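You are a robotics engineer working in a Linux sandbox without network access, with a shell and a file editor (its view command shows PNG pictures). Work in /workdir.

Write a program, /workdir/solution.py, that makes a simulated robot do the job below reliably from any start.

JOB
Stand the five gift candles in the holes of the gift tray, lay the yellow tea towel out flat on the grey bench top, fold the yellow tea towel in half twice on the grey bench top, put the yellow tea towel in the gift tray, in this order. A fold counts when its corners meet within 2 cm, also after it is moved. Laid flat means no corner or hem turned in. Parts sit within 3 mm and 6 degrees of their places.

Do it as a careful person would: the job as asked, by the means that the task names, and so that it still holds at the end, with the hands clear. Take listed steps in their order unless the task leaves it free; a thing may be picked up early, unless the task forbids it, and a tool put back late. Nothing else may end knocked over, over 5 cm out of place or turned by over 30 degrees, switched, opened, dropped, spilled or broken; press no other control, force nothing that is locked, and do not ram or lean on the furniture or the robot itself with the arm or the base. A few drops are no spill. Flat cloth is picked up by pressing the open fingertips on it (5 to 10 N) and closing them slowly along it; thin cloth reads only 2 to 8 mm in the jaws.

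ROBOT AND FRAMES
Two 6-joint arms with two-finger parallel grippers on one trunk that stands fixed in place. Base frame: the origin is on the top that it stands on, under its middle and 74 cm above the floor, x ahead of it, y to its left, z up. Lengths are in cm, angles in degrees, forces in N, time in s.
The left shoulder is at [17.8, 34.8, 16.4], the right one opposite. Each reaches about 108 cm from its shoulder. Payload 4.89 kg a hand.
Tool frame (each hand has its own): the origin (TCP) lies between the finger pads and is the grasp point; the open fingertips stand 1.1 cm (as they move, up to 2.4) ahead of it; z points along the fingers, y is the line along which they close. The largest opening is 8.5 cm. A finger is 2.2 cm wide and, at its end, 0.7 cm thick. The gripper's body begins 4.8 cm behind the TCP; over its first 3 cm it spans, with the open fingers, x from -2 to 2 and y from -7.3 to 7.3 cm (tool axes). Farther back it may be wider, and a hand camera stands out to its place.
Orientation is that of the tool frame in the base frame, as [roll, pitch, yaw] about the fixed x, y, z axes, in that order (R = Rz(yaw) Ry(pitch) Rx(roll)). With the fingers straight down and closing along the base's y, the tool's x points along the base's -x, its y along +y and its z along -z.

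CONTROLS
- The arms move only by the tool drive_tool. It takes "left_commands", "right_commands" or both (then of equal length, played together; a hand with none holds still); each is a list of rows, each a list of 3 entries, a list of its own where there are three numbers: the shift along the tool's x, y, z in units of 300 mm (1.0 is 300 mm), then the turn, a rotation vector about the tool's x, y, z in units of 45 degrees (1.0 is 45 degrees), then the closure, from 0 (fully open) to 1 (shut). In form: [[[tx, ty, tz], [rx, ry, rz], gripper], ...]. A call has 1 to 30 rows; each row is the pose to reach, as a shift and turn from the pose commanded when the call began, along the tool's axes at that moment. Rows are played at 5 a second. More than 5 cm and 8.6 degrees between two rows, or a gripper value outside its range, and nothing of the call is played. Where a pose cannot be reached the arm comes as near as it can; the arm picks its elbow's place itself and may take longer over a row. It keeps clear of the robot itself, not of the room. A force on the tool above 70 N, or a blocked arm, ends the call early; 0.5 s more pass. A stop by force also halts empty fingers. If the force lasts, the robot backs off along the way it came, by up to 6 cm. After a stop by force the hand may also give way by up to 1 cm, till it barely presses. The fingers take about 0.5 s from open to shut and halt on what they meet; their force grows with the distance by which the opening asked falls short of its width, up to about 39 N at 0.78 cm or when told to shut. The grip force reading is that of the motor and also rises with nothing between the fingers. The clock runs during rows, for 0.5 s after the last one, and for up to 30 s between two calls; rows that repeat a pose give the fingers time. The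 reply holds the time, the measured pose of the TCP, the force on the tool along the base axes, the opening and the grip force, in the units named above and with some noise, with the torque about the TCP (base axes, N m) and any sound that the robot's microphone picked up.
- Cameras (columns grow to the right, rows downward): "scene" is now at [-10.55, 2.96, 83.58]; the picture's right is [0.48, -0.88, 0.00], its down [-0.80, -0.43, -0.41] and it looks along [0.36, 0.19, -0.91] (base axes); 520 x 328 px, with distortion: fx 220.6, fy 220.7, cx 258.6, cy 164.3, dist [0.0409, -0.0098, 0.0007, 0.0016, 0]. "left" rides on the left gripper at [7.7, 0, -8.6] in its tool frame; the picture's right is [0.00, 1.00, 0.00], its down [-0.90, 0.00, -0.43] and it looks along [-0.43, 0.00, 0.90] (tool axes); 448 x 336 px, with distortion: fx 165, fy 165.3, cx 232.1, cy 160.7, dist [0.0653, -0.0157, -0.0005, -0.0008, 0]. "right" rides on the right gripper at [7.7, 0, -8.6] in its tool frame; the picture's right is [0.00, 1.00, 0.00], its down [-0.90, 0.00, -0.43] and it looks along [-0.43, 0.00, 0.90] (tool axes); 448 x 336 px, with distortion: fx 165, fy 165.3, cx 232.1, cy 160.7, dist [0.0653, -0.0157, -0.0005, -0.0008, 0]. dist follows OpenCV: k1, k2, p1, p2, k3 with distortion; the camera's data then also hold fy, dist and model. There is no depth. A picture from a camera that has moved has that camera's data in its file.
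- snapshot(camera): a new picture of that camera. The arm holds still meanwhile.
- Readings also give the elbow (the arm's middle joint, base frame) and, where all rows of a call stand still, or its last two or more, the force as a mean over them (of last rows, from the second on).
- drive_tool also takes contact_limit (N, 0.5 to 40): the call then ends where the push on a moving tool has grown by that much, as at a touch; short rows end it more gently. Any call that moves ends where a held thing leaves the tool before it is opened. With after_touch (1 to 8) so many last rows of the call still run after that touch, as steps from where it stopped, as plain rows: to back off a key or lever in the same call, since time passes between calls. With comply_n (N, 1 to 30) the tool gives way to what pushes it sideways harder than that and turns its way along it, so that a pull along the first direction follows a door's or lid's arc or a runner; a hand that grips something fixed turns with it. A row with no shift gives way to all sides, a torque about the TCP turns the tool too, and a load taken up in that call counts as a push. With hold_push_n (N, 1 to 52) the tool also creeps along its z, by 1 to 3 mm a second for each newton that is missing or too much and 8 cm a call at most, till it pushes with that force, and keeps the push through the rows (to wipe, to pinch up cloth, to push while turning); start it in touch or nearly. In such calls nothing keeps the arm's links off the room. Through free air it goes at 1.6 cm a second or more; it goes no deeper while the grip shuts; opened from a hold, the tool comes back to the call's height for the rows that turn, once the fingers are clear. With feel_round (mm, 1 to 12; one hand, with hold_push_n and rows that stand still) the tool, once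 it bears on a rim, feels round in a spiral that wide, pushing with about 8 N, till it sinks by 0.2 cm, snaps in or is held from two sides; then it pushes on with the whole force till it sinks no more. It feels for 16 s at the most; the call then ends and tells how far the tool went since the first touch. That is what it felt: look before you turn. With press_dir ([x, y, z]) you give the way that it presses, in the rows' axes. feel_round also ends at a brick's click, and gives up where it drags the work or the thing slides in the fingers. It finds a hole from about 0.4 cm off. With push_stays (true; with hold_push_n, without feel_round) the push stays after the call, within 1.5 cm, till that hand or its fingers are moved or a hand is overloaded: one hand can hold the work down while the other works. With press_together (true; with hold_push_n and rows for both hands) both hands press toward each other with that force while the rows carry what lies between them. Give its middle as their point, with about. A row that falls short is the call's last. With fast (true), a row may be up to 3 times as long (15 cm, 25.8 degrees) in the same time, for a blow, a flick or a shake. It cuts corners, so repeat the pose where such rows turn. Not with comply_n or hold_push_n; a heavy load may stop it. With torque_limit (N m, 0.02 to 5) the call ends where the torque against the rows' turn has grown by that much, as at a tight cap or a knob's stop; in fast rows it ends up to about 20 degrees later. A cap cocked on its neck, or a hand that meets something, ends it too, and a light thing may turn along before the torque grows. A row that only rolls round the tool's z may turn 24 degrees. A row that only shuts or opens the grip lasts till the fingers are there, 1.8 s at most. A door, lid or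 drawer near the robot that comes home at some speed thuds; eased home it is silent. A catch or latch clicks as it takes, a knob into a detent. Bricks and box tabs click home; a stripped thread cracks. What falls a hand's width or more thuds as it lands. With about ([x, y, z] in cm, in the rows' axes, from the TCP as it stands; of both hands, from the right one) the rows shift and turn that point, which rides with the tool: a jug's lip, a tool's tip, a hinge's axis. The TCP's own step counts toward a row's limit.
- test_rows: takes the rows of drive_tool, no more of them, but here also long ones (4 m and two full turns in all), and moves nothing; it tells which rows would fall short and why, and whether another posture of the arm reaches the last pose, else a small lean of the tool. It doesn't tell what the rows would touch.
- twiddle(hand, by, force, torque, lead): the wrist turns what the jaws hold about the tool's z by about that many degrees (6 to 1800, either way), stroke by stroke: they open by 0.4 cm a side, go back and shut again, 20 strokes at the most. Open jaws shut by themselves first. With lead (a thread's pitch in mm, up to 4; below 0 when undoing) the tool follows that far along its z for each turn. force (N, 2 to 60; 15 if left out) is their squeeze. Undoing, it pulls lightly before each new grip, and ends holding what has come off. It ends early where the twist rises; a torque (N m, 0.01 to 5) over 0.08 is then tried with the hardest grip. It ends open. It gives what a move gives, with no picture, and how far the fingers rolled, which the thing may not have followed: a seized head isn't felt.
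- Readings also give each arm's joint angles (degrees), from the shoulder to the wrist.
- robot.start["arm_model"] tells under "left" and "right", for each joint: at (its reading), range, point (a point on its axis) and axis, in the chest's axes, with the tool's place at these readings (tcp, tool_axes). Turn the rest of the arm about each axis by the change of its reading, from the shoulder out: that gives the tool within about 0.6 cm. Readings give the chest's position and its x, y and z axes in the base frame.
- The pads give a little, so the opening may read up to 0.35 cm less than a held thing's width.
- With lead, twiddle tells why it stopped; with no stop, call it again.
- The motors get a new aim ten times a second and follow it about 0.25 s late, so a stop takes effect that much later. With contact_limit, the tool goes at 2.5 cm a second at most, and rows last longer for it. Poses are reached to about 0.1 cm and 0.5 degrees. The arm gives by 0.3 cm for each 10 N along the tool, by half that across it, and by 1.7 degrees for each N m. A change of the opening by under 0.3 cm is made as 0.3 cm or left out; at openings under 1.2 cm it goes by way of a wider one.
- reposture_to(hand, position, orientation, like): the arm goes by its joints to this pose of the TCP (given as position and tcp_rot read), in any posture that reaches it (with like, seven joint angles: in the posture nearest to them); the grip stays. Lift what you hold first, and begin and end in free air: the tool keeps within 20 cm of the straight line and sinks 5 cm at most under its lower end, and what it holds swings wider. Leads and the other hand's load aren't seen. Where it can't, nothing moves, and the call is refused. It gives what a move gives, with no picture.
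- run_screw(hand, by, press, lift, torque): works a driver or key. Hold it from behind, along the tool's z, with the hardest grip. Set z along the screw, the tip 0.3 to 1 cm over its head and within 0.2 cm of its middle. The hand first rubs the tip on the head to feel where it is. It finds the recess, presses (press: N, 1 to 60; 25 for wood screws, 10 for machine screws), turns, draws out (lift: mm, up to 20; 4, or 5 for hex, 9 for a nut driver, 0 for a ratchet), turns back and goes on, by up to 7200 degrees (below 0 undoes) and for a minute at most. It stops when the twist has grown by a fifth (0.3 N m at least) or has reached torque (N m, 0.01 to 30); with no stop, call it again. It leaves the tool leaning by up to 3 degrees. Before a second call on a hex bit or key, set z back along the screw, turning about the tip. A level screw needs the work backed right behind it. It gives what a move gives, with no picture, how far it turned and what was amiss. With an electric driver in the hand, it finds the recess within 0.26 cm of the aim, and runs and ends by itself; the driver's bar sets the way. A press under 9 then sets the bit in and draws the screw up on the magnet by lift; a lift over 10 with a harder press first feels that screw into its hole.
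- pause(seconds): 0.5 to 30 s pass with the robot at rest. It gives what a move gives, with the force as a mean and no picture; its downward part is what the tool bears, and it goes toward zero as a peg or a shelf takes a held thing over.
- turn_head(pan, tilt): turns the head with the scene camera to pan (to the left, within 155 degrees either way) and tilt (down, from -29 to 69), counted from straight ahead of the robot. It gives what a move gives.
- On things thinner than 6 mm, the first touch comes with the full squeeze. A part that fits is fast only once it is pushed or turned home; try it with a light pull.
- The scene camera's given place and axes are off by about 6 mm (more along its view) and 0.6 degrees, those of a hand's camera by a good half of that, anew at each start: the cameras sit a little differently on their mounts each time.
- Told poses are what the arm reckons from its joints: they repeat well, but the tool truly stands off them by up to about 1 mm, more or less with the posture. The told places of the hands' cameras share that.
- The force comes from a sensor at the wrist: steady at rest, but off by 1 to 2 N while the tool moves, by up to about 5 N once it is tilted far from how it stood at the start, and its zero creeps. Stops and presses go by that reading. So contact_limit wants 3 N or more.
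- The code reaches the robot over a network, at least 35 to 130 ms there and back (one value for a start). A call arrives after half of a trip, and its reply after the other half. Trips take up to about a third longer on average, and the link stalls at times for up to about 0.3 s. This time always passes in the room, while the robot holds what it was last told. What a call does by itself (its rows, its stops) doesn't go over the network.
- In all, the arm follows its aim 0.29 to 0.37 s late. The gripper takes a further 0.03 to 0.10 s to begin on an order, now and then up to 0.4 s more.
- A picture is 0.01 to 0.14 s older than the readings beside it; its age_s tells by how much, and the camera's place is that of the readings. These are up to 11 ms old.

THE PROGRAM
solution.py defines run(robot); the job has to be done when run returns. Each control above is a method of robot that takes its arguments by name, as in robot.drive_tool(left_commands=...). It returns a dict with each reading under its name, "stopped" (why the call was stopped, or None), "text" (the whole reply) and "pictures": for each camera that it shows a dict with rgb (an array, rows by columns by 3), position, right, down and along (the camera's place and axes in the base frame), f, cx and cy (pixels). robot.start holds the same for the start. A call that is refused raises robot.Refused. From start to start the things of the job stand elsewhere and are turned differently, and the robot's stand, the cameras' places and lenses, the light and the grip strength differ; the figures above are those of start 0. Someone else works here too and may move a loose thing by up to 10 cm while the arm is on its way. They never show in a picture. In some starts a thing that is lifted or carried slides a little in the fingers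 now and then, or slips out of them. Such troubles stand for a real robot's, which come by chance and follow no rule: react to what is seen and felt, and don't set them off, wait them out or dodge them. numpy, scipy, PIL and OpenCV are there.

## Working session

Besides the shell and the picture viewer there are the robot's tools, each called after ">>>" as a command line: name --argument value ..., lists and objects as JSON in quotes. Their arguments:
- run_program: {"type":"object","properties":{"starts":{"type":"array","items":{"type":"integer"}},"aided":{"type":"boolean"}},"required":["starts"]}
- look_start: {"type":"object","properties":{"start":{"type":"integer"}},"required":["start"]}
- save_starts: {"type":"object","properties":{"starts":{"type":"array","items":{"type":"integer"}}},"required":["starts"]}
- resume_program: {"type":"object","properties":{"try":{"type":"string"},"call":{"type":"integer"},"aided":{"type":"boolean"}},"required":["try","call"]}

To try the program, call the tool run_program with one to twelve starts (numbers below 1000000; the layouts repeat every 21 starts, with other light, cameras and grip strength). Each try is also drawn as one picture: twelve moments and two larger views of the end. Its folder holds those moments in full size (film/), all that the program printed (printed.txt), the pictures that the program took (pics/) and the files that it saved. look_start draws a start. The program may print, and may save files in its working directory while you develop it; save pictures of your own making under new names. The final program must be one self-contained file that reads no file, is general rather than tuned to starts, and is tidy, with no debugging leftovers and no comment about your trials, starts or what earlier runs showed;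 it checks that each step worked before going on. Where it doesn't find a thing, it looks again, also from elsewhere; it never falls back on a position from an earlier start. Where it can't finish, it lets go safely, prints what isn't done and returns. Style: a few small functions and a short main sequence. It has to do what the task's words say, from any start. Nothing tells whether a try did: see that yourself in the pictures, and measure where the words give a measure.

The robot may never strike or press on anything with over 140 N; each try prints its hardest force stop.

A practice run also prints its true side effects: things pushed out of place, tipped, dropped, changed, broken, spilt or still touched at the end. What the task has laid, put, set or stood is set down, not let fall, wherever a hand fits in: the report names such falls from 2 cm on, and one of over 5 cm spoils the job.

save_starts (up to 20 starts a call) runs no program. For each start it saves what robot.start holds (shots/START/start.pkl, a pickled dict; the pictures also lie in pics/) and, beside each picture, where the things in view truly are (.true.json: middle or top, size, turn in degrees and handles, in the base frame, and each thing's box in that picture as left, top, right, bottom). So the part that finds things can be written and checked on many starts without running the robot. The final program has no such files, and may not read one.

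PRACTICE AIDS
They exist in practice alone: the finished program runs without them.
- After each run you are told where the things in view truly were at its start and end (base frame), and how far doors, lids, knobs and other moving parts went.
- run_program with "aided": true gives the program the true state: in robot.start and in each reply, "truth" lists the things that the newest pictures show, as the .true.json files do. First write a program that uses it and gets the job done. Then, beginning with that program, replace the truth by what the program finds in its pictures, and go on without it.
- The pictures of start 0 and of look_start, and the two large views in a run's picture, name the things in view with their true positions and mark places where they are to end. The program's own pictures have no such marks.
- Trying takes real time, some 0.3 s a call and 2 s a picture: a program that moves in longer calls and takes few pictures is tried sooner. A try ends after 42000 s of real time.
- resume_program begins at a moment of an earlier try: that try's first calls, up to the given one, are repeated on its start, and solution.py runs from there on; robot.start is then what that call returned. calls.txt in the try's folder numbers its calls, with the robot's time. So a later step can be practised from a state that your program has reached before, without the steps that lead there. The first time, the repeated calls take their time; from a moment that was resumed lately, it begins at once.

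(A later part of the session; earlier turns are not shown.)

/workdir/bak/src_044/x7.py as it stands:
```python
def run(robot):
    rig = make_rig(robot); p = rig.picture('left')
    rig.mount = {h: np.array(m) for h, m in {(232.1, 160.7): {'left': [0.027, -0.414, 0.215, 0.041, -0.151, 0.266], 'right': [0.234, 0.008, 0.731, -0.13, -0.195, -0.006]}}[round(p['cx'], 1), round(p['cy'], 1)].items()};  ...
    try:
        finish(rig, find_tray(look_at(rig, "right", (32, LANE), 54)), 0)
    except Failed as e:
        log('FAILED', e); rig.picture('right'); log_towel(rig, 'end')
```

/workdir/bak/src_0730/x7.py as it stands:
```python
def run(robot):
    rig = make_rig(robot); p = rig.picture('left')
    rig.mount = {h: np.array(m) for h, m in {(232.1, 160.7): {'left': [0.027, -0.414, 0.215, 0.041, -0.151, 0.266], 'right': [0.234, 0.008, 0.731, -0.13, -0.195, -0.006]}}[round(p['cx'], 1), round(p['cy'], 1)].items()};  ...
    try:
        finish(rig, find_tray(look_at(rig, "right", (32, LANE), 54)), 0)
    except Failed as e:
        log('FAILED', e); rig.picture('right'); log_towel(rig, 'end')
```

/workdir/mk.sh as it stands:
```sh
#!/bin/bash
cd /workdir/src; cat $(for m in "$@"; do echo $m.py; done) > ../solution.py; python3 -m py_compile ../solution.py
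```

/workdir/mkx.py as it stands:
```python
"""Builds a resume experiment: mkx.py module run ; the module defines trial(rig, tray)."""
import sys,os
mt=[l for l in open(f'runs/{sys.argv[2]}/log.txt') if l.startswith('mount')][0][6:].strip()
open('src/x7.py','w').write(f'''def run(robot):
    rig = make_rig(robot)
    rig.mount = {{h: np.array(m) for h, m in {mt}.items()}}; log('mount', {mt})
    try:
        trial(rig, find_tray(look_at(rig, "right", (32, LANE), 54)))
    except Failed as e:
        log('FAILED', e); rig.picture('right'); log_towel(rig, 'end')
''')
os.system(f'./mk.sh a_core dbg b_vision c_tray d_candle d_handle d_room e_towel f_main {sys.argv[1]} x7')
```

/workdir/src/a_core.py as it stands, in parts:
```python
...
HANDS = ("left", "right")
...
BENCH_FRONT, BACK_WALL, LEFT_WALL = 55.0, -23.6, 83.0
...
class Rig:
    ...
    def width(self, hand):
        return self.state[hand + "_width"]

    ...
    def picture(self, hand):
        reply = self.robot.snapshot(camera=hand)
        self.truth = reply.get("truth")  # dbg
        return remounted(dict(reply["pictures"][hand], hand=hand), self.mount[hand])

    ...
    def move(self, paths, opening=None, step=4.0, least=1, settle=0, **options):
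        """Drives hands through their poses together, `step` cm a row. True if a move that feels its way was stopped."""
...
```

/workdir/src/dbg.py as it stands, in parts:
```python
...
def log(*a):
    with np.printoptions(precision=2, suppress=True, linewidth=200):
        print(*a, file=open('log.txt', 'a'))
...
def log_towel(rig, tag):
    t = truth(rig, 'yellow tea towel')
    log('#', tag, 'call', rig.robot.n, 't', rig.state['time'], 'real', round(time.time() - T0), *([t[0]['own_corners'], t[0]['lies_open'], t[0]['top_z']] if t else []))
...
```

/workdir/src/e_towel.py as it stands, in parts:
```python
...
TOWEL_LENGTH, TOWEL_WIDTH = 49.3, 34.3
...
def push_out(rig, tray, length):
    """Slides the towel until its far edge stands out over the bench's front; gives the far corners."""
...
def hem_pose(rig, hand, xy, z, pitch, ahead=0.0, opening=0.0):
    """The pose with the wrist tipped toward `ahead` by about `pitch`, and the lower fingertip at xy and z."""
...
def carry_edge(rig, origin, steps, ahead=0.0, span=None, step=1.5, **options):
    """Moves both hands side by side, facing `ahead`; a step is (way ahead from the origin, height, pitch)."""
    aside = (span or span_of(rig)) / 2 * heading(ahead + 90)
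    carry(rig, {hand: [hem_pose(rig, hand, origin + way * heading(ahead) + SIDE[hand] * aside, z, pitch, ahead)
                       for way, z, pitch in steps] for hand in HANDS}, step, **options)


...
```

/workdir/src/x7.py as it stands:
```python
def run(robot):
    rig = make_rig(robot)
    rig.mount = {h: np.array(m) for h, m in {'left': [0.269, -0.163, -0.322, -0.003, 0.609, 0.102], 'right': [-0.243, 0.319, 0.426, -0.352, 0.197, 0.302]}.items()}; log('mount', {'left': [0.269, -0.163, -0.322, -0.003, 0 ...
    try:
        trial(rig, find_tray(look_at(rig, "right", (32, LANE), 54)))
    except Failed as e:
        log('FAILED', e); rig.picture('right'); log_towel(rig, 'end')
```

```bash
cd /workdir && ls runs | tail -12; cat src/dbg.py; for r in runs/049* runs/052* runs/053*; do echo == $r; grep -v '^move\|^mount' $r/log.txt | cut -c1-220 | head -40; done
```

```text
044_start121
044_start123
044_start124
045_start124
046_start124
047_start107
048_start107
049_start115
050_start115
051_start115
052_start107
053_start115
import pickle, time
T0 = time.time()
def log(*a):
    with np.printoptions(precision=2, suppress=True, linewidth=200):
        print(*a, file=open('log.txt', 'a'))
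def check_path(rig, paths, points):
    for k, hand in enumerate(paths):
        m = [rig.margin(hand, p) for p in points[1::2, k]]
        if min(m) < 0: log('   !! margin', hand, round(min(m), 1), points[1::2, k][int(np.argmin(m))])
def log_move(rig, paths):
    s = rig.state
    for h in paths:
        log(f"   . {rig.robot.n} t={s['time']} {h}", rig.pose(h), 'F', s[h + '_wrist_force'], 'w', s[h + '_width'], s[h + '_grip_force'])
    for line in s['text'].split('\n'):
        if not line.startswith(('time', 'left_', 'right_', 'chest', 'head', 'left joints', 'right joints', 'stops so', 'hardest', 'the hardest')) and 'hardest' not in line:
            log('   !' if 'as much as was asked' in line else '   !!', line[:50] if 'as much as was asked' in line else line)
def truth(rig, name):
    return [t for t in (getattr(rig, 'truth', None) or []) if t['name'] == name and 'centre' in t]
def log_towel(rig, tag):
    t = truth(rig, 'yellow tea towel')
    log('#', tag, 'call', rig.robot.n, 't', rig.state['time'], 'real', round(time.time() - T0), *([t[0]['own_corners'], t[0]['lies_open'], t[0]['top_z']] if t else []))
NDUMP = [0]
def dump(name, rgb):
    cv2.imwrite(f'd{NDUMP[0]:03d}_{name}.png', np.ascontiguousarray(np.clip(rgb, 0, 255).astype(np.uint8)[:, :, ::-1])); NDUMP[0] += 1
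def show_towel(rig, towel, tag, *marks):
    log_towel(rig, tag)
    v = towel.view; im = v.rgb.copy()
    cv2.polylines(im, [np.round(v.cells(towel.outline)).astype(np.int32)], True, (0, 0, 255), 1)
    for p in marks:
        cv2.drawMarker(im, tuple(np.round(v.cells(np.array(p))).astype(int).tolist()), (255, 0, 0), 0, 7)
    for t in truth(rig, 'yellow tea towel'):
        for c in t['own_corners']:
            cv2.circle(im, tuple(np.round(v.cells(np.array(c))).astype(int).tolist()), 3, (0, 255, 0), 1)
    log('  area', round(towel.area), *marks)
    dump(tag, im[360:40:-1, 440:90:-1])
class Counted:
    def __init__(self, robot): self.r, self.n, self.start, self.Refused = robot, 0, robot.start, robot.Refused
    def __getattr__(self, name):
        def call(**k):
            self.n += 1
            return getattr(self.r, name)(**k)
        return call
def make_rig(robot):
    robot = Counted(robot)
    if 'arm_model' not in robot.start:
        robot.start = dict(robot.start, arm_model={'left': {'point': [[6, 42, 0]]}, 'right': {'point': [[6, -42, 0]]}})
    rig = Rig(robot); rig.truth = robot.start.get('truth')
    for h in HANDS:
        if rig.width(h) < 1.2: rig.opening[h] = 0
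    return rig
def log_candle(rig, tag, *cs):
    T = truth(rig, 'gift candle'); out = []
    for c in cs:
        if T:
            t = min(T, key=lambda t: norm(t['centre'] - c.middle)); out += [(c.middle - t['centre']) @ tool_axes(rig.pose('left')), f"{c.tilt:.0f}:{t['tilt']} s{c.score:.2f}"]
        else: out += [c.middle, f"{c.tilt:.0f} s{c.score:.2f}"]
    if out: log(' ', tag, rig.robot.n, *out)
def keep(rig, pictures, **k):
    ps = [{a: b for a, b in p.items() if a != 'layers'} for p in (pictures if isinstance(pictures, list) else [pictures])]
    pickle.dump(dict(pictures=ps, truth=rig.truth, pose=rig.pose('left'), n=rig.robot.n, **k), open('keep.pkl', 'ab'))
FITS, WICK, GOAL, HEM = [], [], [], []
OFFSETS = []
def test_offset():
    o = OFFSETS.pop(0) if OFFSETS else (0, 0)
    if any(o): log('  OFFSET', o)
    return o
def log_fold(rig):
    for t in truth(rig, 'yellow tea towel'):
        c = np.array(t['own_corners']); d = np.sort([norm(a - b) for a, b in itertools.combinations(c, 2)])
        log('STAGE fold', rig.robot.n, d[d < 12].round(1), t['top_z'], t['centre'])
def log_depth(rig):
    for t in truth(rig, 'yellow tea towel'):
        c = np.array(t['own_corners'])
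        log('depth', *[((c - tip) @ tool_axes(rig.pose(h))[:, 2])[norm(c - tip, axis=1) < 6].round(1) * -1 for h, tip in zip(HANDS, fingertips(rig))])
== runs/049_start115
   . 1 t=1007.5 right [ 53.29 -15.66  43.06  24.9    0.25   0.14] F [0.1, 0.4, 0.5] w 0.0 32.1
  contrast 0.81
   . 3 t=1009.4 left [45.98 26.03 21.97 -0.    0.    0.  ] F [-0.4, -0.7, -0.3] w 0.0 33.1
   . 4 t=1010.9 right [ 53.34 -15.72  42.97  25.2   -0.44  -0.37] F [0.3, -0.1, 0.1] w 0.0 32.4
  contrast 0.81
# survey call 5 t 1010.9 real 1344 [[7.1, 1.5, 1.4], [6.4, -32.5, 1.1], [55.3, -34.0, 0.1], [55.6, 0.0, 1.4]] 1.0 1.4
  area 1697 [55.94  0.08] [ 55.17 -34.09] [6.64 1.68] [  5.48 -32.74]
   . 6 t=1014.9 right [ 46.07 -51.97  21.99  -0.1   -0.1    0.2 ] F [0.7, 0.4, 0.8] w 0.0 31.9
   . 7 t=1017.8 left [ 55.13  -0.67   8.99   0.21   0.07 -44.7 ] F [-0.3, 0.4, 0.2] w 0.0 33.1
   . 8 t=1019.7 left [ 55.13  -0.77   3.05  -0.07  -0.21 -45.2 ] F [-0.6, 0.2, 0.0] w 0.0 33.5
   . 9 t=1022.4 left [ 55.18  -0.78   2.61  -0.07  -0.21 -45.2 ] F [-2.2, 1.1, 7.7] w 0.0 32.8
# down call 10 t 1022.4 real 1361 [[7.1, 1.5, 1.4], [6.4, -32.5, 1.1], [55.3, -34.0, 0.1], [56.2, 0.0, 0.0]] 1.0 1.4
   . 11 t=1024.6 left [ 55.03  -0.79   8.62  -0.07  -0.21 -45.2 ] F [-0.2, 0.0, -0.9] w 0.0 33.1
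# pressed 1.2 8 9 call 12 t 1024.6 real 1367 [[7.1, 1.5, 1.4], [6.4, -32.5, 1.1], [55.3, -34.0, 0.1], [55.6, 0.0, 1.4]] 1.0 1.4
   . 13 t=1026.4 left [ 54.33  -1.43   9.07   0.07   0.21 -44.7 ] F [-0.5, 0.1, 0.2] w 0.0 33.0
   . 14 t=1028.5 left [ 54.47  -1.44   2.98   0.07   0.21 -44.7 ] F [-0.5, -0.3, 0.2] w 0.0 32.6
   . 15 t=1031.0 left [ 54.48  -1.5    2.61  -0.07   0.21 -45.2 ] F [-2.3, 1.2, 7.2] w 0.0 33.2
# down call 16 t 1031.0 real 1379 [[7.1, 1.5, 1.4], [6.4, -32.5, 1.1], [55.3, -34.0, 0.1], [56.2, -0.1, 0.4]] 1.0 1.4
   . 17 t=1033.2 left [ 54.3   -1.52   8.71   0.07  -0.07 -44.8 ] F [-0.4, 0.1, -0.1] w 0.0 32.5
# pressed 2.2 8 9 call 18 t 1033.2 real 1384 [[7.1, 1.5, 1.4], [6.4, -32.5, 1.1], [55.3, -34.0, 0.1], [55.7, 0.0, 1.3]] 1.0 1.4
   . 19 t=1035.0 left [ 54.75  -1.08   8.97   0.07  -0.07 -44.8 ] F [-0.9, 0.2, 0.4] w 0.0 33.1
   . 20 t=1036.9 left [ 54.76  -1.08   3.04  -0.07   0.35 -45.3 ] F [-0.4, 0.0, 0.4] w 0.0 33.0
   . 21 t=1043.6 left [ 54.83  -1.13   2.61  -0.28   0.43 -45.3 ] F [-1.7, -0.9, 9.2] w 0.0 32.8
# down call 22 t 1043.6 real 1413 [[7.1, 1.5, 1.4], [6.4, -32.5, 1.1], [55.3, -34.0, 0.1], [56.2, -0.1, 0.4]] 1.0 1.4
   . 23 t=1045.8 left [ 54.67  -1.12   8.65   0.28  -0.28 -44.8 ] F [-0.4, 0.0, -0.6] w 0.0 32.9
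# pressed 1.7 8 30 call 24 t 1045.8 real 1418 [[7.1, 1.5, 1.4], [6.4, -32.5, 1.1], [55.3, -34.0, 0.1], [55.6, 0.0, 1.3]] 1.0 1.4
   . 25 t=1047.7 left [ 54.78  -1.14   8.98  -0.14   0.14 -45.3 ] F [-0.4, -0.4, 0.1] w 0.0 32.9
   . 26 t=1049.6 left [ 54.74  -1.06   3.01   0.14  -0.28 -44.8 ] F [-0.7, -0.1, 0.3] w 0.0 33.3
   . 27 t=1053.3 left [ 54.77  -1.1    2.57  -0.14  -0.14 -44.9 ] F [-3.0, 3.3, 24.7] w 0.0 33.1
# down call 28 t 1053.3 real 1435 [[7.1, 1.5, 1.4], [6.4, -32.5, 1.1], [55.3, -34.0, 0.1], [56.1, 0.0, 0.4]] 1.0 1.4
   . 29 t=1055.5 left [ 54.64  -1.12   7.85   0.14  -0.28 -44.8 ] F [-0.3, -0.4, -0.4] w 0.0 32.8
# pressed 1.7 25 15 call 30 t 1055.5 real 1441 [[7.1, 1.5, 1.4], [6.4, -32.5, 1.1], [55.3, -34.0, 0.1], [55.6, 0.0, 1.3]] 1.0 1.4
   . 31 t=1057.3 left [ 53.65  -2.12   9.01  -0.28   0.28 -45.3 ] F [-0.4, -0.4, -0.2] w 0.0 32.5
   . 32 t=1059.5 left [ 53.72  -2.21   3.01   0.    -0.14 -44.8 ] F [-0.3, -0.2, 0.4] w 0.0 32.8
   . 33 t=1062.2 left [ 53.73  -2.25   2.6   -0.21  -0.07 -44.8 ] F [0.4, 1.1, 13.2] w 0.0 33.0
# down call 34 t 1062.2 real 1452 [[7.1, 1.5, 1.4], [6.4, -32.5, 1.1], [55.3, -34.0, 0.1], [55.7, 0.0, 1.3]] 1.0 1.4
   . 35 t=1064.4 left [ 53.65  -2.12   8.4    0.28   0.14 -44.8 ] F [-0.5, 0.1, -0.1] w 0.0 33.3
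# pressed 3.2 15 10 call 36 t 1064.4 real 1456 [[7.1, 1.5, 1.4], [6.4, -32.5, 1.1], [55.3, -34.0, 0.1], [55.6, 0.0, 1.3]] 1.0 1.4
== runs/052_start107
   . 1 t=855.1 right [ 53.37 -15.75  42.98  25.    -0.     0.  ] F [0.5, 2.1, -1.7] w 8.53 0.0
  contrast 0.78
   . 3 t=856.8 left [46.03 26.09 22.05  0.   -0.    0.1 ] F [-0.6, 0.1, 0.5] w 6.6 0.0
   . 4 t=858.3 right [ 53.3  -15.72  42.99  25.    -0.     0.  ] F [0.9, 2.2, -1.8] w 8.53 0.2
  contrast 0.78
# survey call 5 t 858.3 real 5 [[56.9, 1.1, -1.2], [56.8, -33.1, -1.5], [8.2, -33.0, 0.3], [8.1, 1.2, 0.1]] 0.99 0.6
  area 1705 [56.4   1.42] [ 56.21 -33.  ] [7.98 1.19] [  7.82 -34.91]
   . 6 t=864.4 left [ 59.89  -1.34   0.49  57.9   -0.21 -90.57] F [-2.0, -0.3, -0.3] w 6.88 0.0
   . 6 t=864.4 right [ 59.81 -30.31   0.54  58.1   -0.41  89.6 ] F [-0.6, 3.0, -3.6] w 7.04 0.1
   . 7 t=868.5 left [ 55.49  -1.24   5.49  58.2    0.04 -89.84] F [-1.9, 0.2, -1.0] w 6.92 0.2
   . 7 t=868.5 right [ 55.39 -30.38   5.44  58.1    0.1   90.1 ] F [0.2, 3.2, -4.1] w 7.04 0.1
   . 8 t=871.9 left [ 57.49  -1.2    2.78  58.3    0.04 -89.84] F [-2.3, 0.2, -0.4] w 0.16 28.9
   . 8 t=871.9 right [ 57.54 -30.37   2.75  58.    -0.03  90.21] F [-0.4, 3.0, -2.8] w 0.16 28.6
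widths [0.16, 0.16]
held 1.05
   . 9 t=878.5 left [ 60.23  -1.17  44.65  -0.5    0.1  -89.9 ] F [-0.2, 0.2, 0.3] w 0.16 28.7
   . 9 t=878.5 right [ 60.47 -30.37  44.65   0.1    0.    90.  ] F [1.1, 0.6, 0.1] w 0.16 29.0
   . 10 t=882.6 left [ 41.11  -1.09  46.73  -0.    -0.   -89.9 ] F [-0.6, -0.1, 0.6] w 0.16 28.5
   . 10 t=882.6 right [ 41.11 -30.32  46.63   0.1    0.    90.  ] F [1.0, 0.5, -0.3] w 0.16 29.1
# carry call 11 t 882.6 real 90 [[41.2, 0.9, 46.0], [41.1, -32.2, 46.0], [50.2, -32.6, 0.1], [49.4, 1.5, 0.1]] 0.21 46.0
depth [1.7] [1.8]
under [49.2  1.6] [ 49. -33.]
   . 14 t=889.7 left [ 28.64  -0.9   23.07   9.8   -0.18 -90.49] F [-1.2, 0.2, 0.0] w 0.16 27.9
   . 14 t=889.7 right [ 28.63 -30.24  22.97  12.4   -0.06  89.7 ] F [0.4, 1.3, -0.7] w 0.16 29.3
   . 15 t=893.1 left [ 40.54  -0.96  12.26  14.9    0.04 -90.63] F [-0.7, 0.0, -0.5] w 0.16 29.0
   . 15 t=893.1 right [ 40.53 -30.33  12.3   14.5    0.15  89.77] F [0.3, 2.1, -0.2] w 0.16 29.0
# carry call 16 t 893.1 real 140 [[40.4, 1.0, 11.6], [40.4, -32.2, 11.7], [48.7, -32.8, 0.1], [48.8, 1.3, 0.5]] 0.53 11.7
depth [1.7] [1.8]
under [48.6  1.4] [ 48.6 -32.8]
   . 19 t=897.5 left [ 49.64  -1.01   2.89  50.1   -0.29 -89.81] F [-1.9, -0.2, -0.5] w 0.16 29.2
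   . 19 t=897.5 right [ 49.62 -30.4    2.86  50.3   -0.23  89.99] F [0.1, 2.7, -3.0] w 0.16 28.8
# carry call 20 t 897.5 real 166 [[49.2, 1.0, 2.5], [49.2, -32.3, 2.5], [48.8, -32.9, 0.1], [48.9, 1.4, 0.4]] 0.51 2.5
depth [1.8 0.2] [1.9 0. ]
   . 21 t=899.0 left [ 48.61  -1.     3.99  50.3    0.01 -89.85] F [-1.9, -0.5, -0.9] w 2.96 0.0
   . 21 t=899.0 right [ 48.63 -30.43   3.99  50.1   -0.23  89.99] F [0.8, 3.0, -3.5] w 3.04 0.0
# slip_out call 22 t 899.0 real 173 [[48.8, 1.1, 2.4], [48.8, -32.4, 2.3], [48.8, -32.9, 0.1], [48.9, 1.4, 0.5]] 0.51 2.4
   . 23 t=900.5 left [ 52.63  -0.98   4.06  50.     0.23 -89.99] F [-1.8, 0.6, -0.1] w 2.96 0.1
   . 23 t=900.5 right [ 52.59 -30.39   3.96  50.5    0.06  89.81] F [-0.1, 3.1, -2.9] w 3.04 0.1
# slip_out call 24 t 900.5 real 177 [[49.4, 1.3, 0.3], [49.2, -32.7, 0.2], [48.7, -32.9, 0.1], [48.9, 1.4, 0.1]] 0.51 0.8
   . 25 t=902.4 left [ 52.56  -0.99  11.    49.9    0.23 -89.99] F [-1.5, 0.1, -0.6] w 2.96 0.1
== runs/053_start115
   . 1 t=1007.5 right [ 53.29 -15.65  43.05  24.9    0.25   0.14] F [0.4, 0.4, 0.6] w 0.0 32.3
  contrast 0.81
   . 3 t=1009.4 left [45.98 26.06 21.99 -0.    0.    0.  ] F [-0.3, -0.7, -0.4] w 0.0 33.1
   . 4 t=1010.9 right [ 53.35 -15.72  42.94  25.2   -0.44  -0.37] F [0.5, 0.0, 0.3] w 0.0 32.2
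  contrast 0.82
# survey call 5 t 1010.9 real 6 [[7.1, 1.5, 1.4], [6.4, -32.5, 1.1], [55.3, -34.0, 0.1], [55.6, 0.0, 1.4]] 1.0 1.4
  area 1698 [55.94  0.13] [ 55.18 -34.09] [6.64 1.66] [  5.45 -32.93]
   . 6 t=1014.0 left [48.   -2.93 11.03  0.    0.1  -0.4 ] F [-0.3, 0.4, 0.1] w 5.52 0.0
   . 6 t=1014.0 right [ 47.25 -31.05  11.07   0.     0.1   -0.4 ] F [0.9, -0.6, 0.4] w 5.47 0.0
   . 7 t=1015.5 left [47.97 -2.81  3.58  0.1  -0.   -0.4 ] F [-0.5, 0.1, 0.2] w 5.52 0.0
   . 7 t=1015.5 right [ 47.2  -31.08   3.58  -0.2   -0.1   -0.9 ] F [0.8, 0.3, 0.7] w 5.47 0.0
   . 8 t=1018.0 left [48.01 -2.79  2.17 -0.1   0.   -0.8 ] F [-1.0, -0.5, 7.4] w 5.59 1.8
   . 8 t=1018.0 right [ 47.2  -31.07   2.1   -0.3   -0.2   -0.9 ] F [0.4, -0.5, 3.1] w 5.47 0.1
   . 9 t=1019.7 left [49.75 -2.99  2.19 -0.1  -0.2   0.7 ] F [-3.1, 0.0, 7.3] w 5.57 2.2
   . 9 t=1019.7 right [ 49.63 -31.23   2.08  -0.3   -0.4    0.6 ] F [-1.2, 0.5, 7.9] w 5.52 0.9
   . 10 t=1022.1 left [49.81 -3.02  7.85 -0.1  -0.2   0.7 ] F [-0.8, -0.9, -0.5] w 6.6 0.0
   . 10 t=1022.1 right [ 49.62 -31.23   7.82  -0.2   -0.4    0.6 ] F [0.6, -0.2, 0.4] w 6.53 0.1
   . 11 t=1025.3 left [46.09 26.08 21.94 -0.1   0.2  -0.4 ] F [-0.4, -0.6, 0.1] w 6.6 0.0
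   . 12 t=1028.6 right [ 53.39 -15.52  42.9   25.     0.03  -0.36] F [0.1, 0.1, -0.2] w 8.47 0.1
  contrast 0.82
# survey call 13 t 1028.6 real 29 [[8.8, 0.6, 1.4], [8.6, -33.3, 1.2], [57.6, -33.8, -0.5], [57.3, 0.1, 1.4]] 1.0 1.4
  area 1698 [57.62  0.19] [ 57.52 -34.04] [8.24 0.65] [  7.75 -33.58]
   . 14 t=1034.7 left [ 59.56  -2.33   0.3   50.2    0.04 -89.56] F [1.7, -0.1, 1.8] w 6.89 0.1
   . 14 t=1034.7 right [ 60.08 -31.51   0.57  58.2    0.24  90.36] F [-0.5, 0.8, 0.1] w 7.01 0.0
# out call 15 t 1034.7 real 34 [[8.8, 0.6, 1.4], [8.6, -33.3, 1.2], [57.6, -33.8, -0.5], [57.3, 0.1, 1.4]] 1.0 1.4
   . 16 t=1036.9 left [ 56.02  -2.33   0.57  58.    -0.04 -90.16] F [2.5, -0.3, 2.0] w 6.89 0.0
   . 16 t=1036.9 right [ 55.94 -31.39   0.49  57.9   -0.01  89.63] F [-0.5, 0.7, 0.1] w 7.01 0.0
# (1.5, -3.3) call 17 t 1036.9 real 36 [[8.8, 0.6, 1.4], [8.6, -33.3, 1.2], [57.6, -33.8, -0.5], [57.3, 0.1, 1.4]] 1.0 1.4
   . 18 t=1038.3 left [ 55.62  -2.49   1.8   58.    -0.04 -90.16] F [2.0, 0.1, 1.4] w 6.89 0.1
   . 18 t=1038.3 right [ 55.62 -31.5    1.89  58.2    0.24  90.36] F [-0.7, 1.0, -0.5] w 7.01 0.1
# (1.1, -2) call 19 t 1038.3 real 38 [[8.8, 0.6, 1.4], [8.6, -33.3, 1.2], [57.6, -33.8, -0.5], [57.3, 0.1, 1.4]] 1.0 1.4
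   . 20 t=1039.7 left [ 55.84  -2.33   3.43  58.    -0.04 -90.16] F [2.4, 0.0, 1.6] w 6.89 0.0
   . 20 t=1039.7 right [ 55.95 -31.39   3.38  57.7   -0.46  90.02] F [-0.3, 0.7, -0.4] w 7.01 0.0
# (1.4, -0.4) call 21 t 1039.7 real 41 [[8.8, 0.6, 1.4], [8.6, -33.3, 1.2], [57.7, -33.8, 0.5], [57.3, 0.1, 1.4]] 1.0 1.4
   . 22 t=1041.1 left [ 55.82  -2.45   4.33  58.     0.47 -89.66] F [1.9, -0.2, 1.3] w 6.89 0.0
   . 22 t=1041.1 right [ 55.8  -31.49   4.3   57.9   -0.01  89.63] F [-0.7, 0.7, -0.4] w 7.01 0.1
# (1.3, 0.5) call 23 t 1041.1 real 45 [[8.8, 0.6, 1.4], [8.6, -33.3, 1.2], [57.4, -33.9, 1.4], [56.7, 0.1, 2.0]] 1.0 2.0
   . 24 t=1042.3 left [ 55.44  -2.41   5.46  58.    -0.04 -90.16] F [2.2, -0.3, 1.3] w 6.89 0.1
   . 24 t=1042.3 right [ 55.38 -31.43   5.42  58.2    0.24  90.36] F [-0.6, 0.1, -0.3] w 7.01 0.0
# (0.9, 1.6) call 25 t 1042.3 real 48 [[8.8, 0.6, 1.4], [8.6, -33.3, 1.2], [56.9, -33.6, 2.8], [55.0, -0.5, 2.8]] 0.99 2.8
```

```bash
cd /workdir && cat src/b_vision.py src/c_tray.py; cat ed.py lf.sh crop.py ev.py
```

```text
# ---------------------------------------------------------------- cameras

def remounted(picture, mount):
    """The picture with its camera shifted and turned by `mount`, in the camera's own axes."""
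    axes = np.array([picture["right"], picture["down"], picture["along"]]).T
    right, down, along = (axes @ Rotation.from_rotvec(mount[3:], degrees=True).as_matrix()).T
    return dict(picture, position=picture["position"] + axes @ mount[:3], right=right, down=down, along=along)


def project(picture, points):
    """Pixels (column, row) of points in the base frame."""
    offset = points - picture["position"]
    depth = np.maximum(offset @ picture["along"], 1e-3)
    x, y = offset @ picture["right"] / depth, offset @ picture["down"] / depth
    k1, k2, p1, p2 = picture["dist"][:4]
    r2 = np.minimum(x * x + y * y, 4)
    gain = 1 + k1 * r2 + k2 * r2 * r2 + 2 * (p1 * y.clip(-2, 2) + p2 * x.clip(-2, 2))
    return np.stack([picture["f"] * (x * gain + p2 * r2) + picture["cx"],
                     picture["fy"] * (y * gain + p1 * r2) + picture["cy"]], -1)


def on_level(picture, points, z):
    """Where the camera's lines of sight through the points meet the height z."""
    rays = points - picture["position"]
    return picture["position"] + rays * ((z - picture["position"][2]) / rays[..., 2:])


def sample(image, pixels):
    pixels = pixels.astype(np.float32)
    return cv2.remap(np.asarray(image, np.float32), pixels[..., 0], pixels[..., 1], cv2.INTER_LINEAR)


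def filled_hull(shape, pixels):
    return cv2.fillConvexPoly(np.zeros(shape, np.uint8), cv2.convexHull(pixels.round().astype(np.int32)), 1) > 0


def disc(radius):
    return cv2.getStructuringElement(cv2.MORPH_ELLIPSE, (2 * int(radius) + 1,) * 2)


class TopView:
    """A picture redrawn as a map of the bench at height z; rows run along x, columns along y."""
    ORIGIN, SIZE, SCALE = np.array([-10.0, -70.0]), (80, 150), 5

    def __init__(self, picture, z=0.0):
        self.picture, self.z = picture, z
        self.xy = np.moveaxis(np.indices(np.multiply(self.SIZE, self.SCALE)), 0, -1) / self.SCALE + self.ORIGIN
        self.pixels = project(picture, np.insert(self.xy, 2, z, axis=-1))
        self.rgb = sample(picture["rgb"], self.pixels)

    def cells(self, xy):
        return ((xy[..., :2] - self.ORIGIN) * self.SCALE)[..., ::-1]

    def covered_by(self, points):
        """The part of the map that a convex body with these corners hides."""
        return filled_hull(self.rgb.shape[:2], self.cells(on_level(self.picture, points, self.z)))

    def bench_colour(self):
        high, low = self.rgb.max(-1), self.rgb.min(-1)
        grey = (low > 0.62 * high) & (high > 60) & (high < 235) & (self.xy[..., 0] < BENCH_FRONT - 1)
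        return np.median(self.rgb[grey], axis=0) if grey.any() else np.full(3, 128.0)

    def balanced(self):
        """Colours scaled so that the bench is a neutral grey of about 1."""
        return (cv2.GaussianBlur(self.rgb, (0, 0), 0.8) + 1) / self.bench_colour()


# ---------------------------------------------------------------- seeing the tray

TRAY_HALF, TRAY_HEIGHT, TRAY_FLOOR = np.array([15.0, 16.0]), 3.0, 0.5
FLOOR_MIDDLE, FLOOR_HALF = np.array([-2.9, 0.0]), np.array([11.5, 15.4])
HOLE_RADIUS = 2.05
HOLES = np.array([[11.5, 6.2 * k, 2.0] for k in range(-2, 3)])    # rims, in the tray's own frame
RING = np.insert(heading(np.arange(0, 360, 10)).T, 2, 0, axis=1)


class Tray:
    def __init__(self, middle, yaw):
        self.middle, self.yaw = np.array(middle[:2], float), yaw
        self.axes = Rotation.from_euler("z", yaw, degrees=True).as_matrix()
        self.holes = self.points(HOLES)

    def points(self, local):
        return np.asarray(local, float) @ self.axes.T + np.r_[self.middle, 0]

    def local(self, points):
        return (points[..., :2] - self.middle) @ self.axes[:2, :2]

    def box(self, middle=0.0, half=TRAY_HALF):
        """Points on the tray's bottom and top, or on a part of them."""
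        return self.points(list(itertools.product(*np.linspace(middle - half, middle + half, 9).T, (0, TRAY_HEIGHT))))

    def is_at(self, other, within=2.0):
        return norm(self.box() - other.box(), axis=1).max() < within

    def distance(self, points):
        """How far points are beside the tray."""
        return norm(np.maximum(abs(self.local(points)) - TRAY_HALF, 0), axis=-1)

    def clearance(self, points):
        """How far points are from the tray's floor, strip and walls."""
        local = self.local(points)
        to_strip = np.maximum(FLOOR_MIDDLE[0] + FLOOR_HALF[0] - local[..., 0], points[..., 2] - HOLES[0, 2])
        to_walls = np.maximum((TRAY_HALF - 0.6 - abs(local)).min(-1), points[..., 2] - TRAY_HEIGHT)
        return np.maximum(np.minimum.reduce([points[..., 2] - TRAY_FLOOR, to_strip, to_walls]), self.distance(points))


def find_hole(picture, guess):
    """The middle of a hole's rim near the guess, and whether it is plain to see."""
    for step in (0.3, 0.08, 0.02):
        places = guess + step * np.array(list(itertools.product(range(-4, 5), range(-4, 5), [0])))
        inside, outside = (sample(picture["rgb"], project(picture, places[:, None] + (HOLE_RADIUS + more) * RING)) + 1
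                           for more in (-0.2, 0.2))
        red = np.median(outside, axis=1, keepdims=True)
        unlike = np.minimum(norm(np.array([inside, outside]) - red, axis=-1) / norm(red, axis=-1), 0.4).mean(-1)
        best = np.argmax(unlike[0] - unlike[1])
        guess = places[best]
    return guess, unlike[0, best] - unlike[1, best] > 0.05 and redness(red[best, 0]) > 0.25


def redness(rgb):
    return np.log(rgb + 6) @ [1, -2, 1]


def outline_contrast(picture, tray, band):
    """How much more like wood the picture is just inside the tray's outline than just outside it."""
    normals = np.repeat([[1, 0], [-1, 0], [0, 1], [0, -1]], 25, axis=0)
    edge = TRAY_HALF * (normals + normals[:, ::-1] * np.tile(np.linspace(-0.96, 0.96, 25), 4)[:, None])
    eye = tray.local(picture["position"])
    heights = TRAY_HEIGHT * (np.sum((eye - edge) * normals, 1) < 0)
    points = tray.points([np.c_[edge + more * normals, heights] for more in (-band, band)])
    inside, outside = np.log(sample(picture["rgb"], project(picture, points)) + 6) @ [2, 0, -1]
    return np.tanh(inside - outside).mean()


def find_tray(picture):
    """The tray: roughly from its red strip, then from its outline."""
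    view = TopView(picture, HOLES[0, 2])
    red = (redness(view.rgb) > 0.4) & (view.rgb[..., 0] > 1.5 * view.rgb[..., 1]) & (abs(view.xy[..., 1] - 20) < 50)
    labels, count = ndimage.label(cv2.dilate(red.astype(np.uint8), disc(3 * view.SCALE)))
    if not count:
        raise Failed("the tray is not in view")
    middle, size, angle = cv2.minAreaRect(view.xy[red & (labels == np.bincount(labels[red]).argmax())].astype(np.float32))
    yaws = angle + (90 if size[0] > size[1] else 0) + np.array([0, 180])
    trays = [Tray(middle - HOLES[0, 0] * heading(yaw), wrap(yaw)) for yaw in yaws]
    picture = dict(picture, rgb=picture["rgb"].astype(np.float32))
    for step in (1, 0.3, 0.1, 0.03):
        trays = [max((Tray(tray.middle + step * np.array(change[:2]), tray.yaw + 2 * step * change[2]) for tray in trays
                      for change in itertools.product(range(-3, 4), repeat=3)),
                     key=lambda tray: outline_contrast(picture, tray, max(step, 0.45)))]
    log("  contrast", round(outline_contrast(picture, trays[0], 1), 2))  # dbg
    if outline_contrast(picture, trays[0], 1) < 0.25:
        raise Failed("the tray is not in view")
    return trays[0]


def fit_holes(tray, pictures, free, mounts=0):
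    """The tray, and the errors of so many hand cameras' mounts, that agree best with the free holes seen."""
    seen = [(picture, k, project(picture, place)) for picture in pictures for k in free
            for place, plain in [find_hole(picture, tray.holes[k])] if plain]

    def unpack(change):
        return Tray(tray.middle + change[:2], tray.yaw + change[2]), dict(zip(HANDS, change[3:].reshape(-1, 6)))

    def misses(change):
        moved, mount = unpack(change)
        pixels = [project(remounted(picture, mount.get(picture["hand"], np.zeros(6))), moved.holes[k]) - pixel
                  for picture, k, pixel in seen]
        return np.concatenate([change[:3], change[3:] / 0.3, np.ravel(pixels) / 0.3])

    return unpack(optimize.least_squares(misses, np.zeros(3 + 6 * mounts), loss="cauchy", f_scale=2).x)


def locate_tray(rig):
    """The tray and the picture that shows it; looks from several places if need be."""
    for xy, height in (((31, 20), 44), ((38, 10), 55), ((26, 28), 55)):
        picture = look_at(rig, "left", xy, height)
        with contextlib.suppress(Failed):
            return find_tray(picture), picture
    raise Failed("the tray can't be found")


def calibrate(rig):
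    """Finds how the hand cameras sit on their mounts, from views of the holes; gives the tray."""
    park(rig, "right")
    tray, overview = locate_tray(rig)
    pictures = [overview] + [look_at(rig, "left", tray.holes[2], 30, yaw) for yaw in (0, -70, 60)]
    travel(rig, {"left": pose_at((45, 58), 25)})
    pictures += [look_at(rig, "right", tray.holes[2], height, yaw) for height, yaw in ((32, -80), (32, -10))]
    pictures.append(look_at(rig, "right", (32, 0), 54))
    tray, rig.mount = fit_holes(tray, pictures, range(len(HOLES)), mounts=2)
    return tray
def sub(p,*pairs):
    p='/workdir/src/'+p+'.py'; s=open(p).read()
    for a,b in zip(pairs[::2],pairs[1::2]):
        assert a in s,(p,a); s=s.replace(a,b)
    open(p,'w').write(s)
def between(p,a,b,new):
    p='/workdir/src/'+p+'.py'; s=open(p).read(); i=s.index(a); j=s.index(b,i) if b else len(s); open(p,'w').write(s[:i]+new+s[j:])
#!/bin/bash
for r in "$@"; do echo "== $r"; awk '/STAGE flat/{p=1} p||!f{print}' f=$(grep -c "STAGE flat" runs/$r/log.txt) runs/$r/log.txt | grep "^#\|under\|^held\|^depth\|STAGE fold\|widths\|!!\|TROUBLE\|FAIL" | sed 's/ t [0-9.]* real [0-9]*//; s/, /,/g; s/ call//; s/\],\[/ | /g; s/\[\[//; s/\]\].* / ^/; s/^# //; s/stopped in row//' ; done
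import sys,glob,cv2,numpy as np
fs=sorted(glob.glob(f'runs/{sys.argv[1]}/pics/*{sys.argv[2]}.png'),key=lambda f:int(f.split('/')[-1].split('_')[0]))[-int(sys.argv[3]):]
ims=[cv2.putText(cv2.resize(cv2.imread(f)[130:250,140:320],None,fx=2,fy=2,interpolation=cv2.INTER_CUBIC),f.split('/')[-1][:-4],(2,14),0,0.5,(255,255,0)) for f in fs]
ims+=[ims[0]*0]*(-len(ims)%4); cv2.imwrite('v/a.png',np.vstack([np.hstack(ims[i:i+4]) for i in range(0,len(ims),4)]))
import sys,glob,re,pickle,numpy as np
for pat in sys.argv[1:]:
  for r in sorted(glob.glob('runs/'+pat)):
    L=open(r+'/log.txt').read().split('\n'); out=[]; last=''
    for l in L:
        if l.startswith('# survey call'): last=l
        if l.startswith('STAGE flat'):
            k=re.search(r'(\[\[.*\]\]) (\S+) (\S+)',last)
            if k:
                c=np.array(eval(k[1])); s=np.sort(np.linalg.norm((c-np.roll(c,1,0))[:,:2],axis=1))
                out.append(f"flat@{l.split()[2]} {s.round(1)} z{c[:,2].max()} open {k[2]} top {k[3]}")
            else: out.append(l)
        if l.startswith('STAGE fold'):
            k=re.match(r'STAGE fold (\d+) \[(.*?)\] (\S+)',l); out.append(f"f@{k[1]} {max(map(float,k[2].split() or [99]))}/{k[3]}")
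        if l.startswith('excess'): out.append(l.split(']')[0]+']')
        if l.startswith(('TROUBLE','FAILED')): out.append(l[:30])
    t=None
    try:
        f=open(r+'/keep.pkl','rb')
        while 1: t=pickle.load(f)
    except Exception: pass
    tilts=[x['tilt'] for x in (t and t['truth'] or []) if x['name']=='gift candle']
    print(r[5:],'rounds',sum(l.startswith('spread') for l in L),'tilts',tilts,'\n   ',' | '.join(out))
```

```bash
cd /workdir; for r in runs/045* runs/046* runs/047* runs/048* runs/053*; do echo == $r; grep '^#' $r/log.txt | sed 's/ t [0-9.]* real [0-9]*//' | cut -c1-150 | head -16; done
```

```text
== runs/045_start124
# survey call 5 [[7.7, -33.1, 0.1], [8.1, 1.4, 0.1], [57.4, 1.0, -0.1], [56.9, -32.8, -0.9]] 0.99 0.6
# out call 7 [[7.7, -33.1, 0.1], [8.1, 1.4, 0.1], [57.4, 1.0, -0.1], [56.9, -32.8, -0.9]] 0.99 0.6
# (1.4, -3.5) call 9 [[7.7, -33.1, 0.1], [8.1, 1.4, 0.1], [57.4, 1.0, -0.1], [56.9, -32.8, -0.9]] 0.99 0.6
# (1.35, -1.5) call 11 [[7.7, -33.1, 0.1], [8.1, 1.4, 0.1], [57.4, 1.0, -0.1], [56.7, -32.8, -0.9]] 0.99 0.6
# (1.3, -0.8) call 13 [[7.7, -33.1, 0.1], [8.1, 1.4, 0.1], [57.4, 1.0, 0.3], [56.7, -32.8, -0.3]] 1.0 1.1
# (1.3, -0.3) call 15 [[7.7, -33.1, 0.1], [8.1, 1.4, 0.1], [57.4, 1.0, 0.7], [56.6, -32.8, 0.2]] 0.99 1.4
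# (0.9, 0.3) call 17 [[7.7, -33.1, 0.1], [8.1, 1.4, 0.1], [57.0, 0.9, 1.5], [56.3, -32.7, 1.0]] 0.99 2.1
# open4.5 call 19 [[7.7, -33.1, 0.1], [8.1, 1.4, 0.1], [57.1, 0.9, 1.5], [56.1, -32.8, 0.8]] 0.99 2.0
# open2.5 call 21 [[7.7, -33.1, 0.1], [8.1, 1.4, 0.1], [57.1, 0.9, 1.5], [55.8, -32.8, 1.3]] 0.99 2.5
# open1.3 call 23 [[7.7, -33.1, 0.1], [8.1, 1.4, 0.1], [56.9, 0.9, 1.8], [56.1, -32.6, 0.9]] 0.99 2.0
# open0 call 25 [[8.0, -33.2, 0.1], [8.3, 1.3, 0.1], [57.1, 0.8, 1.9], [55.4, -31.1, 0.5]] 1.0 1.9
# carry call 27 [[10.2, -33.1, 0.1], [10.5, 1.3, 0.1], [57.8, 0.9, 7.4], [56.7, -31.0, 5.5]] 0.98 7.4
== runs/046_start124
# survey call 5 [[7.7, -33.1, 0.1], [8.1, 1.4, 0.1], [57.4, 1.0, -0.1], [56.9, -32.8, -0.9]] 0.99 0.6
# out call 7 [[7.7, -33.1, 0.1], [8.1, 1.4, 0.1], [57.4, 1.0, -0.1], [56.9, -32.8, -0.9]] 0.99 0.6
# (1.5, -3) call 9 [[7.7, -33.1, 0.1], [8.1, 1.4, 0.1], [57.4, 1.0, -0.1], [56.9, -32.8, -0.9]] 0.99 0.6
# (1.05, -2.1) call 11 [[7.7, -33.1, 0.1], [8.1, 1.4, 0.1], [57.4, 1.0, -0.1], [56.9, -32.8, -0.9]] 0.99 0.6
# (1.3, -0.4) call 13 [[7.7, -33.1, 0.1], [8.1, 1.4, 0.1], [57.4, 1.0, 0.6], [56.9, -32.9, 0.3]] 0.99 1.1
# (1.1, 0.3) call 15 [[7.7, -33.1, 0.1], [8.1, 1.4, 0.1], [57.1, 0.9, 1.5], [56.8, -32.8, 0.9]] 0.99 1.6
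# open4.5 call 17 [[7.7, -33.1, 0.1], [8.1, 1.4, 0.1], [57.2, 0.9, 1.3], [57.0, -32.8, 1.0]] 0.99 1.5
# open2.5 call 19 [[7.7, -33.1, 0.1], [8.1, 1.4, 0.1], [57.2, 0.9, 1.3], [56.9, -32.8, 1.1]] 0.99 1.5
# open1.3 call 21 [[7.7, -33.1, 0.1], [8.1, 1.4, 0.1], [57.2, 0.9, 1.3], [56.9, -32.8, 1.1]] 0.99 1.5
# open0 call 23 [[7.8, -33.2, 0.1], [8.1, 1.4, 0.1], [57.2, 1.0, 1.3], [57.3, -32.7, 1.4]] 0.99 1.4
# carry call 25 [[9.5, -33.4, 0.1], [9.7, 1.0, 0.1], [57.4, 0.9, 7.1], [57.5, -32.8, 7.1]] 0.98 7.1
# carry call 27 [[60.1, -33.0, -0.4], [62.8, 0.8, -0.4], [60.3, 0.9, 49.2], [60.6, -32.8, 49.4]] 0.07 49.4
# tips [ 60.51  -1.17  47.95  60.55 -30.22  47.97]
== runs/047_start107
# survey call 5 [[56.9, 1.1, -1.2], [56.8, -33.1, -1.5], [8.2, -33.0, 0.3], [8.1, 1.2, 0.1]] 0.99 0.6
# out call 7 [[56.9, 1.1, -1.2], [56.8, -33.1, -1.5], [8.2, -33.0, 0.3], [8.1, 1.2, 0.1]] 0.99 0.6
# (1.5, -3) call 9 [[56.9, 1.1, -1.2], [56.8, -33.1, -1.5], [8.2, -33.0, 0.3], [8.1, 1.2, 0.1]] 0.99 0.6
# (1.05, -2.1) call 11 [[56.9, 1.2, -1.1], [56.8, -33.0, -1.4], [8.2, -33.0, 0.3], [8.1, 1.2, 0.1]] 0.99 0.6
# (1.3, -0.4) call 13 [[56.9, 1.1, 0.5], [56.8, -33.2, 0.9], [8.2, -33.0, 0.3], [8.1, 1.2, 0.1]] 0.99 1.6
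# (1.1, 0.3) call 15 [[56.6, 1.1, 1.3], [56.7, -33.1, 1.4], [8.2, -33.0, 0.3], [8.1, 1.2, 0.1]] 1.0 2.2
# open4.5 call 17 [[56.6, 1.1, 1.3], [57.5, -32.7, 1.7], [8.2, -33.0, 0.3], [8.1, 1.2, 0.1]] 1.0 2.3
# open2.5 call 19 [[56.6, 1.1, 1.3], [57.5, -32.7, 1.6], [8.2, -33.0, 0.3], [8.1, 1.2, 0.1]] 1.0 2.3
# open1.3 call 21 [[57.3, 0.7, 1.8], [57.4, -32.8, 1.7], [8.2, -33.0, 0.3], [8.1, 1.2, 0.1]] 1.0 1.8
# open0 call 23 [[57.9, 0.8, 1.4], [57.5, -32.8, 1.6], [8.5, -32.6, 0.3], [8.8, 1.6, 0.1]] 1.0 1.6
# carry call 25 [[58.0, 0.8, 7.1], [57.7, -32.8, 7.4], [10.1, -32.5, 0.3], [10.3, 1.6, 0.1]] 0.98 7.4
# end call 27 [[58.3, -30.2, 7.7], [59.5, -32.7, 36.5], [30.7, -34.8, 0.1], [52.4, -8.4, 0.1]] 0.39 36.5
== runs/048_start107
# survey call 5 [[56.9, 1.1, -1.2], [56.8, -33.1, -1.5], [8.2, -33.0, 0.3], [8.1, 1.2, 0.1]] 0.99 0.6
# out call 7 [[56.9, 1.1, -1.2], [56.8, -33.1, -1.5], [8.2, -33.0, 0.3], [8.1, 1.2, 0.1]] 0.99 0.6
# (1.5, -3) call 9 [[56.9, 1.1, -1.2], [56.8, -33.1, -1.5], [8.2, -33.0, 0.3], [8.1, 1.2, 0.1]] 0.99 0.6
# (1.05, -2.1) call 11 [[56.9, 1.1, -1.2], [56.8, -33.1, -1.5], [8.2, -33.0, 0.3], [8.1, 1.2, 0.1]] 0.99 0.6
# (1.4, -0.4) call 13 [[57.0, 1.2, 0.4], [57.1, -33.1, 0.5], [8.2, -33.0, 0.3], [8.1, 1.2, 0.1]] 0.99 1.3
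# (1.3, 0.5) call 15 [[56.8, 1.2, 1.3], [57.2, -33.0, 1.3], [8.2, -33.0, 0.3], [8.1, 1.2, 0.1]] 1.0 1.6
# (0.9, 1.6) call 17 [[56.8, 1.0, 2.4], [57.0, -32.8, 2.4], [8.2, -33.0, 0.3], [8.1, 1.2, 0.1]] 1.0 2.4
# open2.5 call 19 [[57.0, 0.8, 2.5], [57.1, -32.5, 2.6], [8.2, -33.0, 0.3], [8.1, 1.2, 0.1]] 1.0 2.6
# open1.3 call 21 [[56.9, 0.9, 2.5], [57.1, -32.5, 2.5], [8.2, -33.0, 0.3], [8.1, 1.2, 0.1]] 1.0 2.5
# open0 call 23 [[57.2, 0.8, 2.3], [57.3, -32.5, 2.4], [8.2, -33.0, 0.3], [8.1, 1.2, 0.1]] 1.0 2.4
# carry call 25 [[57.4, 0.9, 6.9], [57.3, -32.5, 7.0], [9.4, -32.8, 0.3], [9.3, 1.3, 0.1]] 0.99 7.0
# carry call 27 [[60.3, 0.8, 49.3], [60.3, -32.6, 49.3], [59.2, -32.8, -0.4], [59.6, 1.0, -0.3]] 0.07 49.3
# tips [ 60.42  -1.26  48.08  60.26 -30.61  47.99]
== runs/053_start115
# survey call 5 [[7.1, 1.5, 1.4], [6.4, -32.5, 1.1], [55.3, -34.0, 0.1], [55.6, 0.0, 1.4]] 1.0 1.4
# survey call 13 [[8.8, 0.6, 1.4], [8.6, -33.3, 1.2], [57.6, -33.8, -0.5], [57.3, 0.1, 1.4]] 1.0 1.4
# out call 15 [[8.8, 0.6, 1.4], [8.6, -33.3, 1.2], [57.6, -33.8, -0.5], [57.3, 0.1, 1.4]] 1.0 1.4
# (1.5, -3.3) call 17 [[8.8, 0.6, 1.4], [8.6, -33.3, 1.2], [57.6, -33.8, -0.5], [57.3, 0.1, 1.4]] 1.0 1.4
# (1.1, -2) call 19 [[8.8, 0.6, 1.4], [8.6, -33.3, 1.2], [57.6, -33.8, -0.5], [57.3, 0.1, 1.4]] 1.0 1.4
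# (1.4, -0.4) call 21 [[8.8, 0.6, 1.4], [8.6, -33.3, 1.2], [57.7, -33.8, 0.5], [57.3, 0.1, 1.4]] 1.0 1.4
# (1.3, 0.5) call 23 [[8.8, 0.6, 1.4], [8.6, -33.3, 1.2], [57.4, -33.9, 1.4], [56.7, 0.1, 2.0]] 1.0 2.0
# (0.9, 1.6) call 25 [[8.8, 0.6, 1.4], [8.6, -33.3, 1.2], [56.9, -33.6, 2.8], [55.0, -0.5, 2.8]] 0.99 2.8
# open4 call 27 [[8.8, 0.6, 1.4], [8.6, -33.3, 1.2], [56.7, -33.6, 2.8], [54.8, -0.5, 2.6]] 0.99 2.8
# open2.5 call 29 [[8.8, 0.6, 1.4], [8.6, -33.3, 1.2], [56.8, -33.5, 2.6], [54.4, -0.8, 2.6]] 0.99 2.6
# open1.3 call 31 [[8.8, 0.6, 1.4], [8.6, -33.3, 1.2], [56.7, -33.4, 2.8], [54.4, -0.7, 2.6]] 0.99 2.8
# open0 call 33 [[8.8, 0.6, 1.4], [8.6, -33.3, 1.2], [56.8, -33.5, 2.4], [54.5, -0.6, 2.5]] 0.99 2.5
# end call 35 [[9.4, 0.0, 1.4], [9.6, -33.9, 1.2], [57.5, -33.5, 7.3], [58.1, -0.4, 0.9]] 0.99 7.3
```

```bash
cd /workdir && cat > src/y1.py <<'EOF'
def trial(rig, tray):
    ys = push_out(rig, tray, TOWEL_LENGTH)[:, 1] + (-2.6, 2.6)
    def poses(*places, opening=7):
        return {hand: [hem_pose(rig, hand, (BENCH_FRONT + out, y), z, 58, 0, opening) for out, z in places] for hand, y in zip(HANDS, ys)}
    def see(tag): rig.picture('left'); log_towel(rig, tag)
    rig.move(poses((2, 9), (5.5, 2), (5.5, -3.3)), 7, settle=2); see('out'); rig.picture('right')
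    rig.move(poses((1.5, -3.3), (1.1, -2), (1.4, -0.4), (1.3, 0.5)), step=0.6); see('low')
    rig.move(poses((1.1, 0.7), opening=1.4), 1.4, least=8); see('1.4')
    rig.move(poses((0.6, 1.5), opening=1.4), step=0.3); see('up')
    rig.move(poses((0.5, 1.5), opening=0), 0, least=4, settle=1); see('shut')
    log("widths", [rig.width(hand) for hand in HANDS])
    carry_edge(rig, (BENCH_FRONT, ys.mean()), [(1.5, 6, 40), (4.5, 30, 0)], step=1.5)
EOF
python3 mkx.py y1 044_start115
```

```text
(no output)
```

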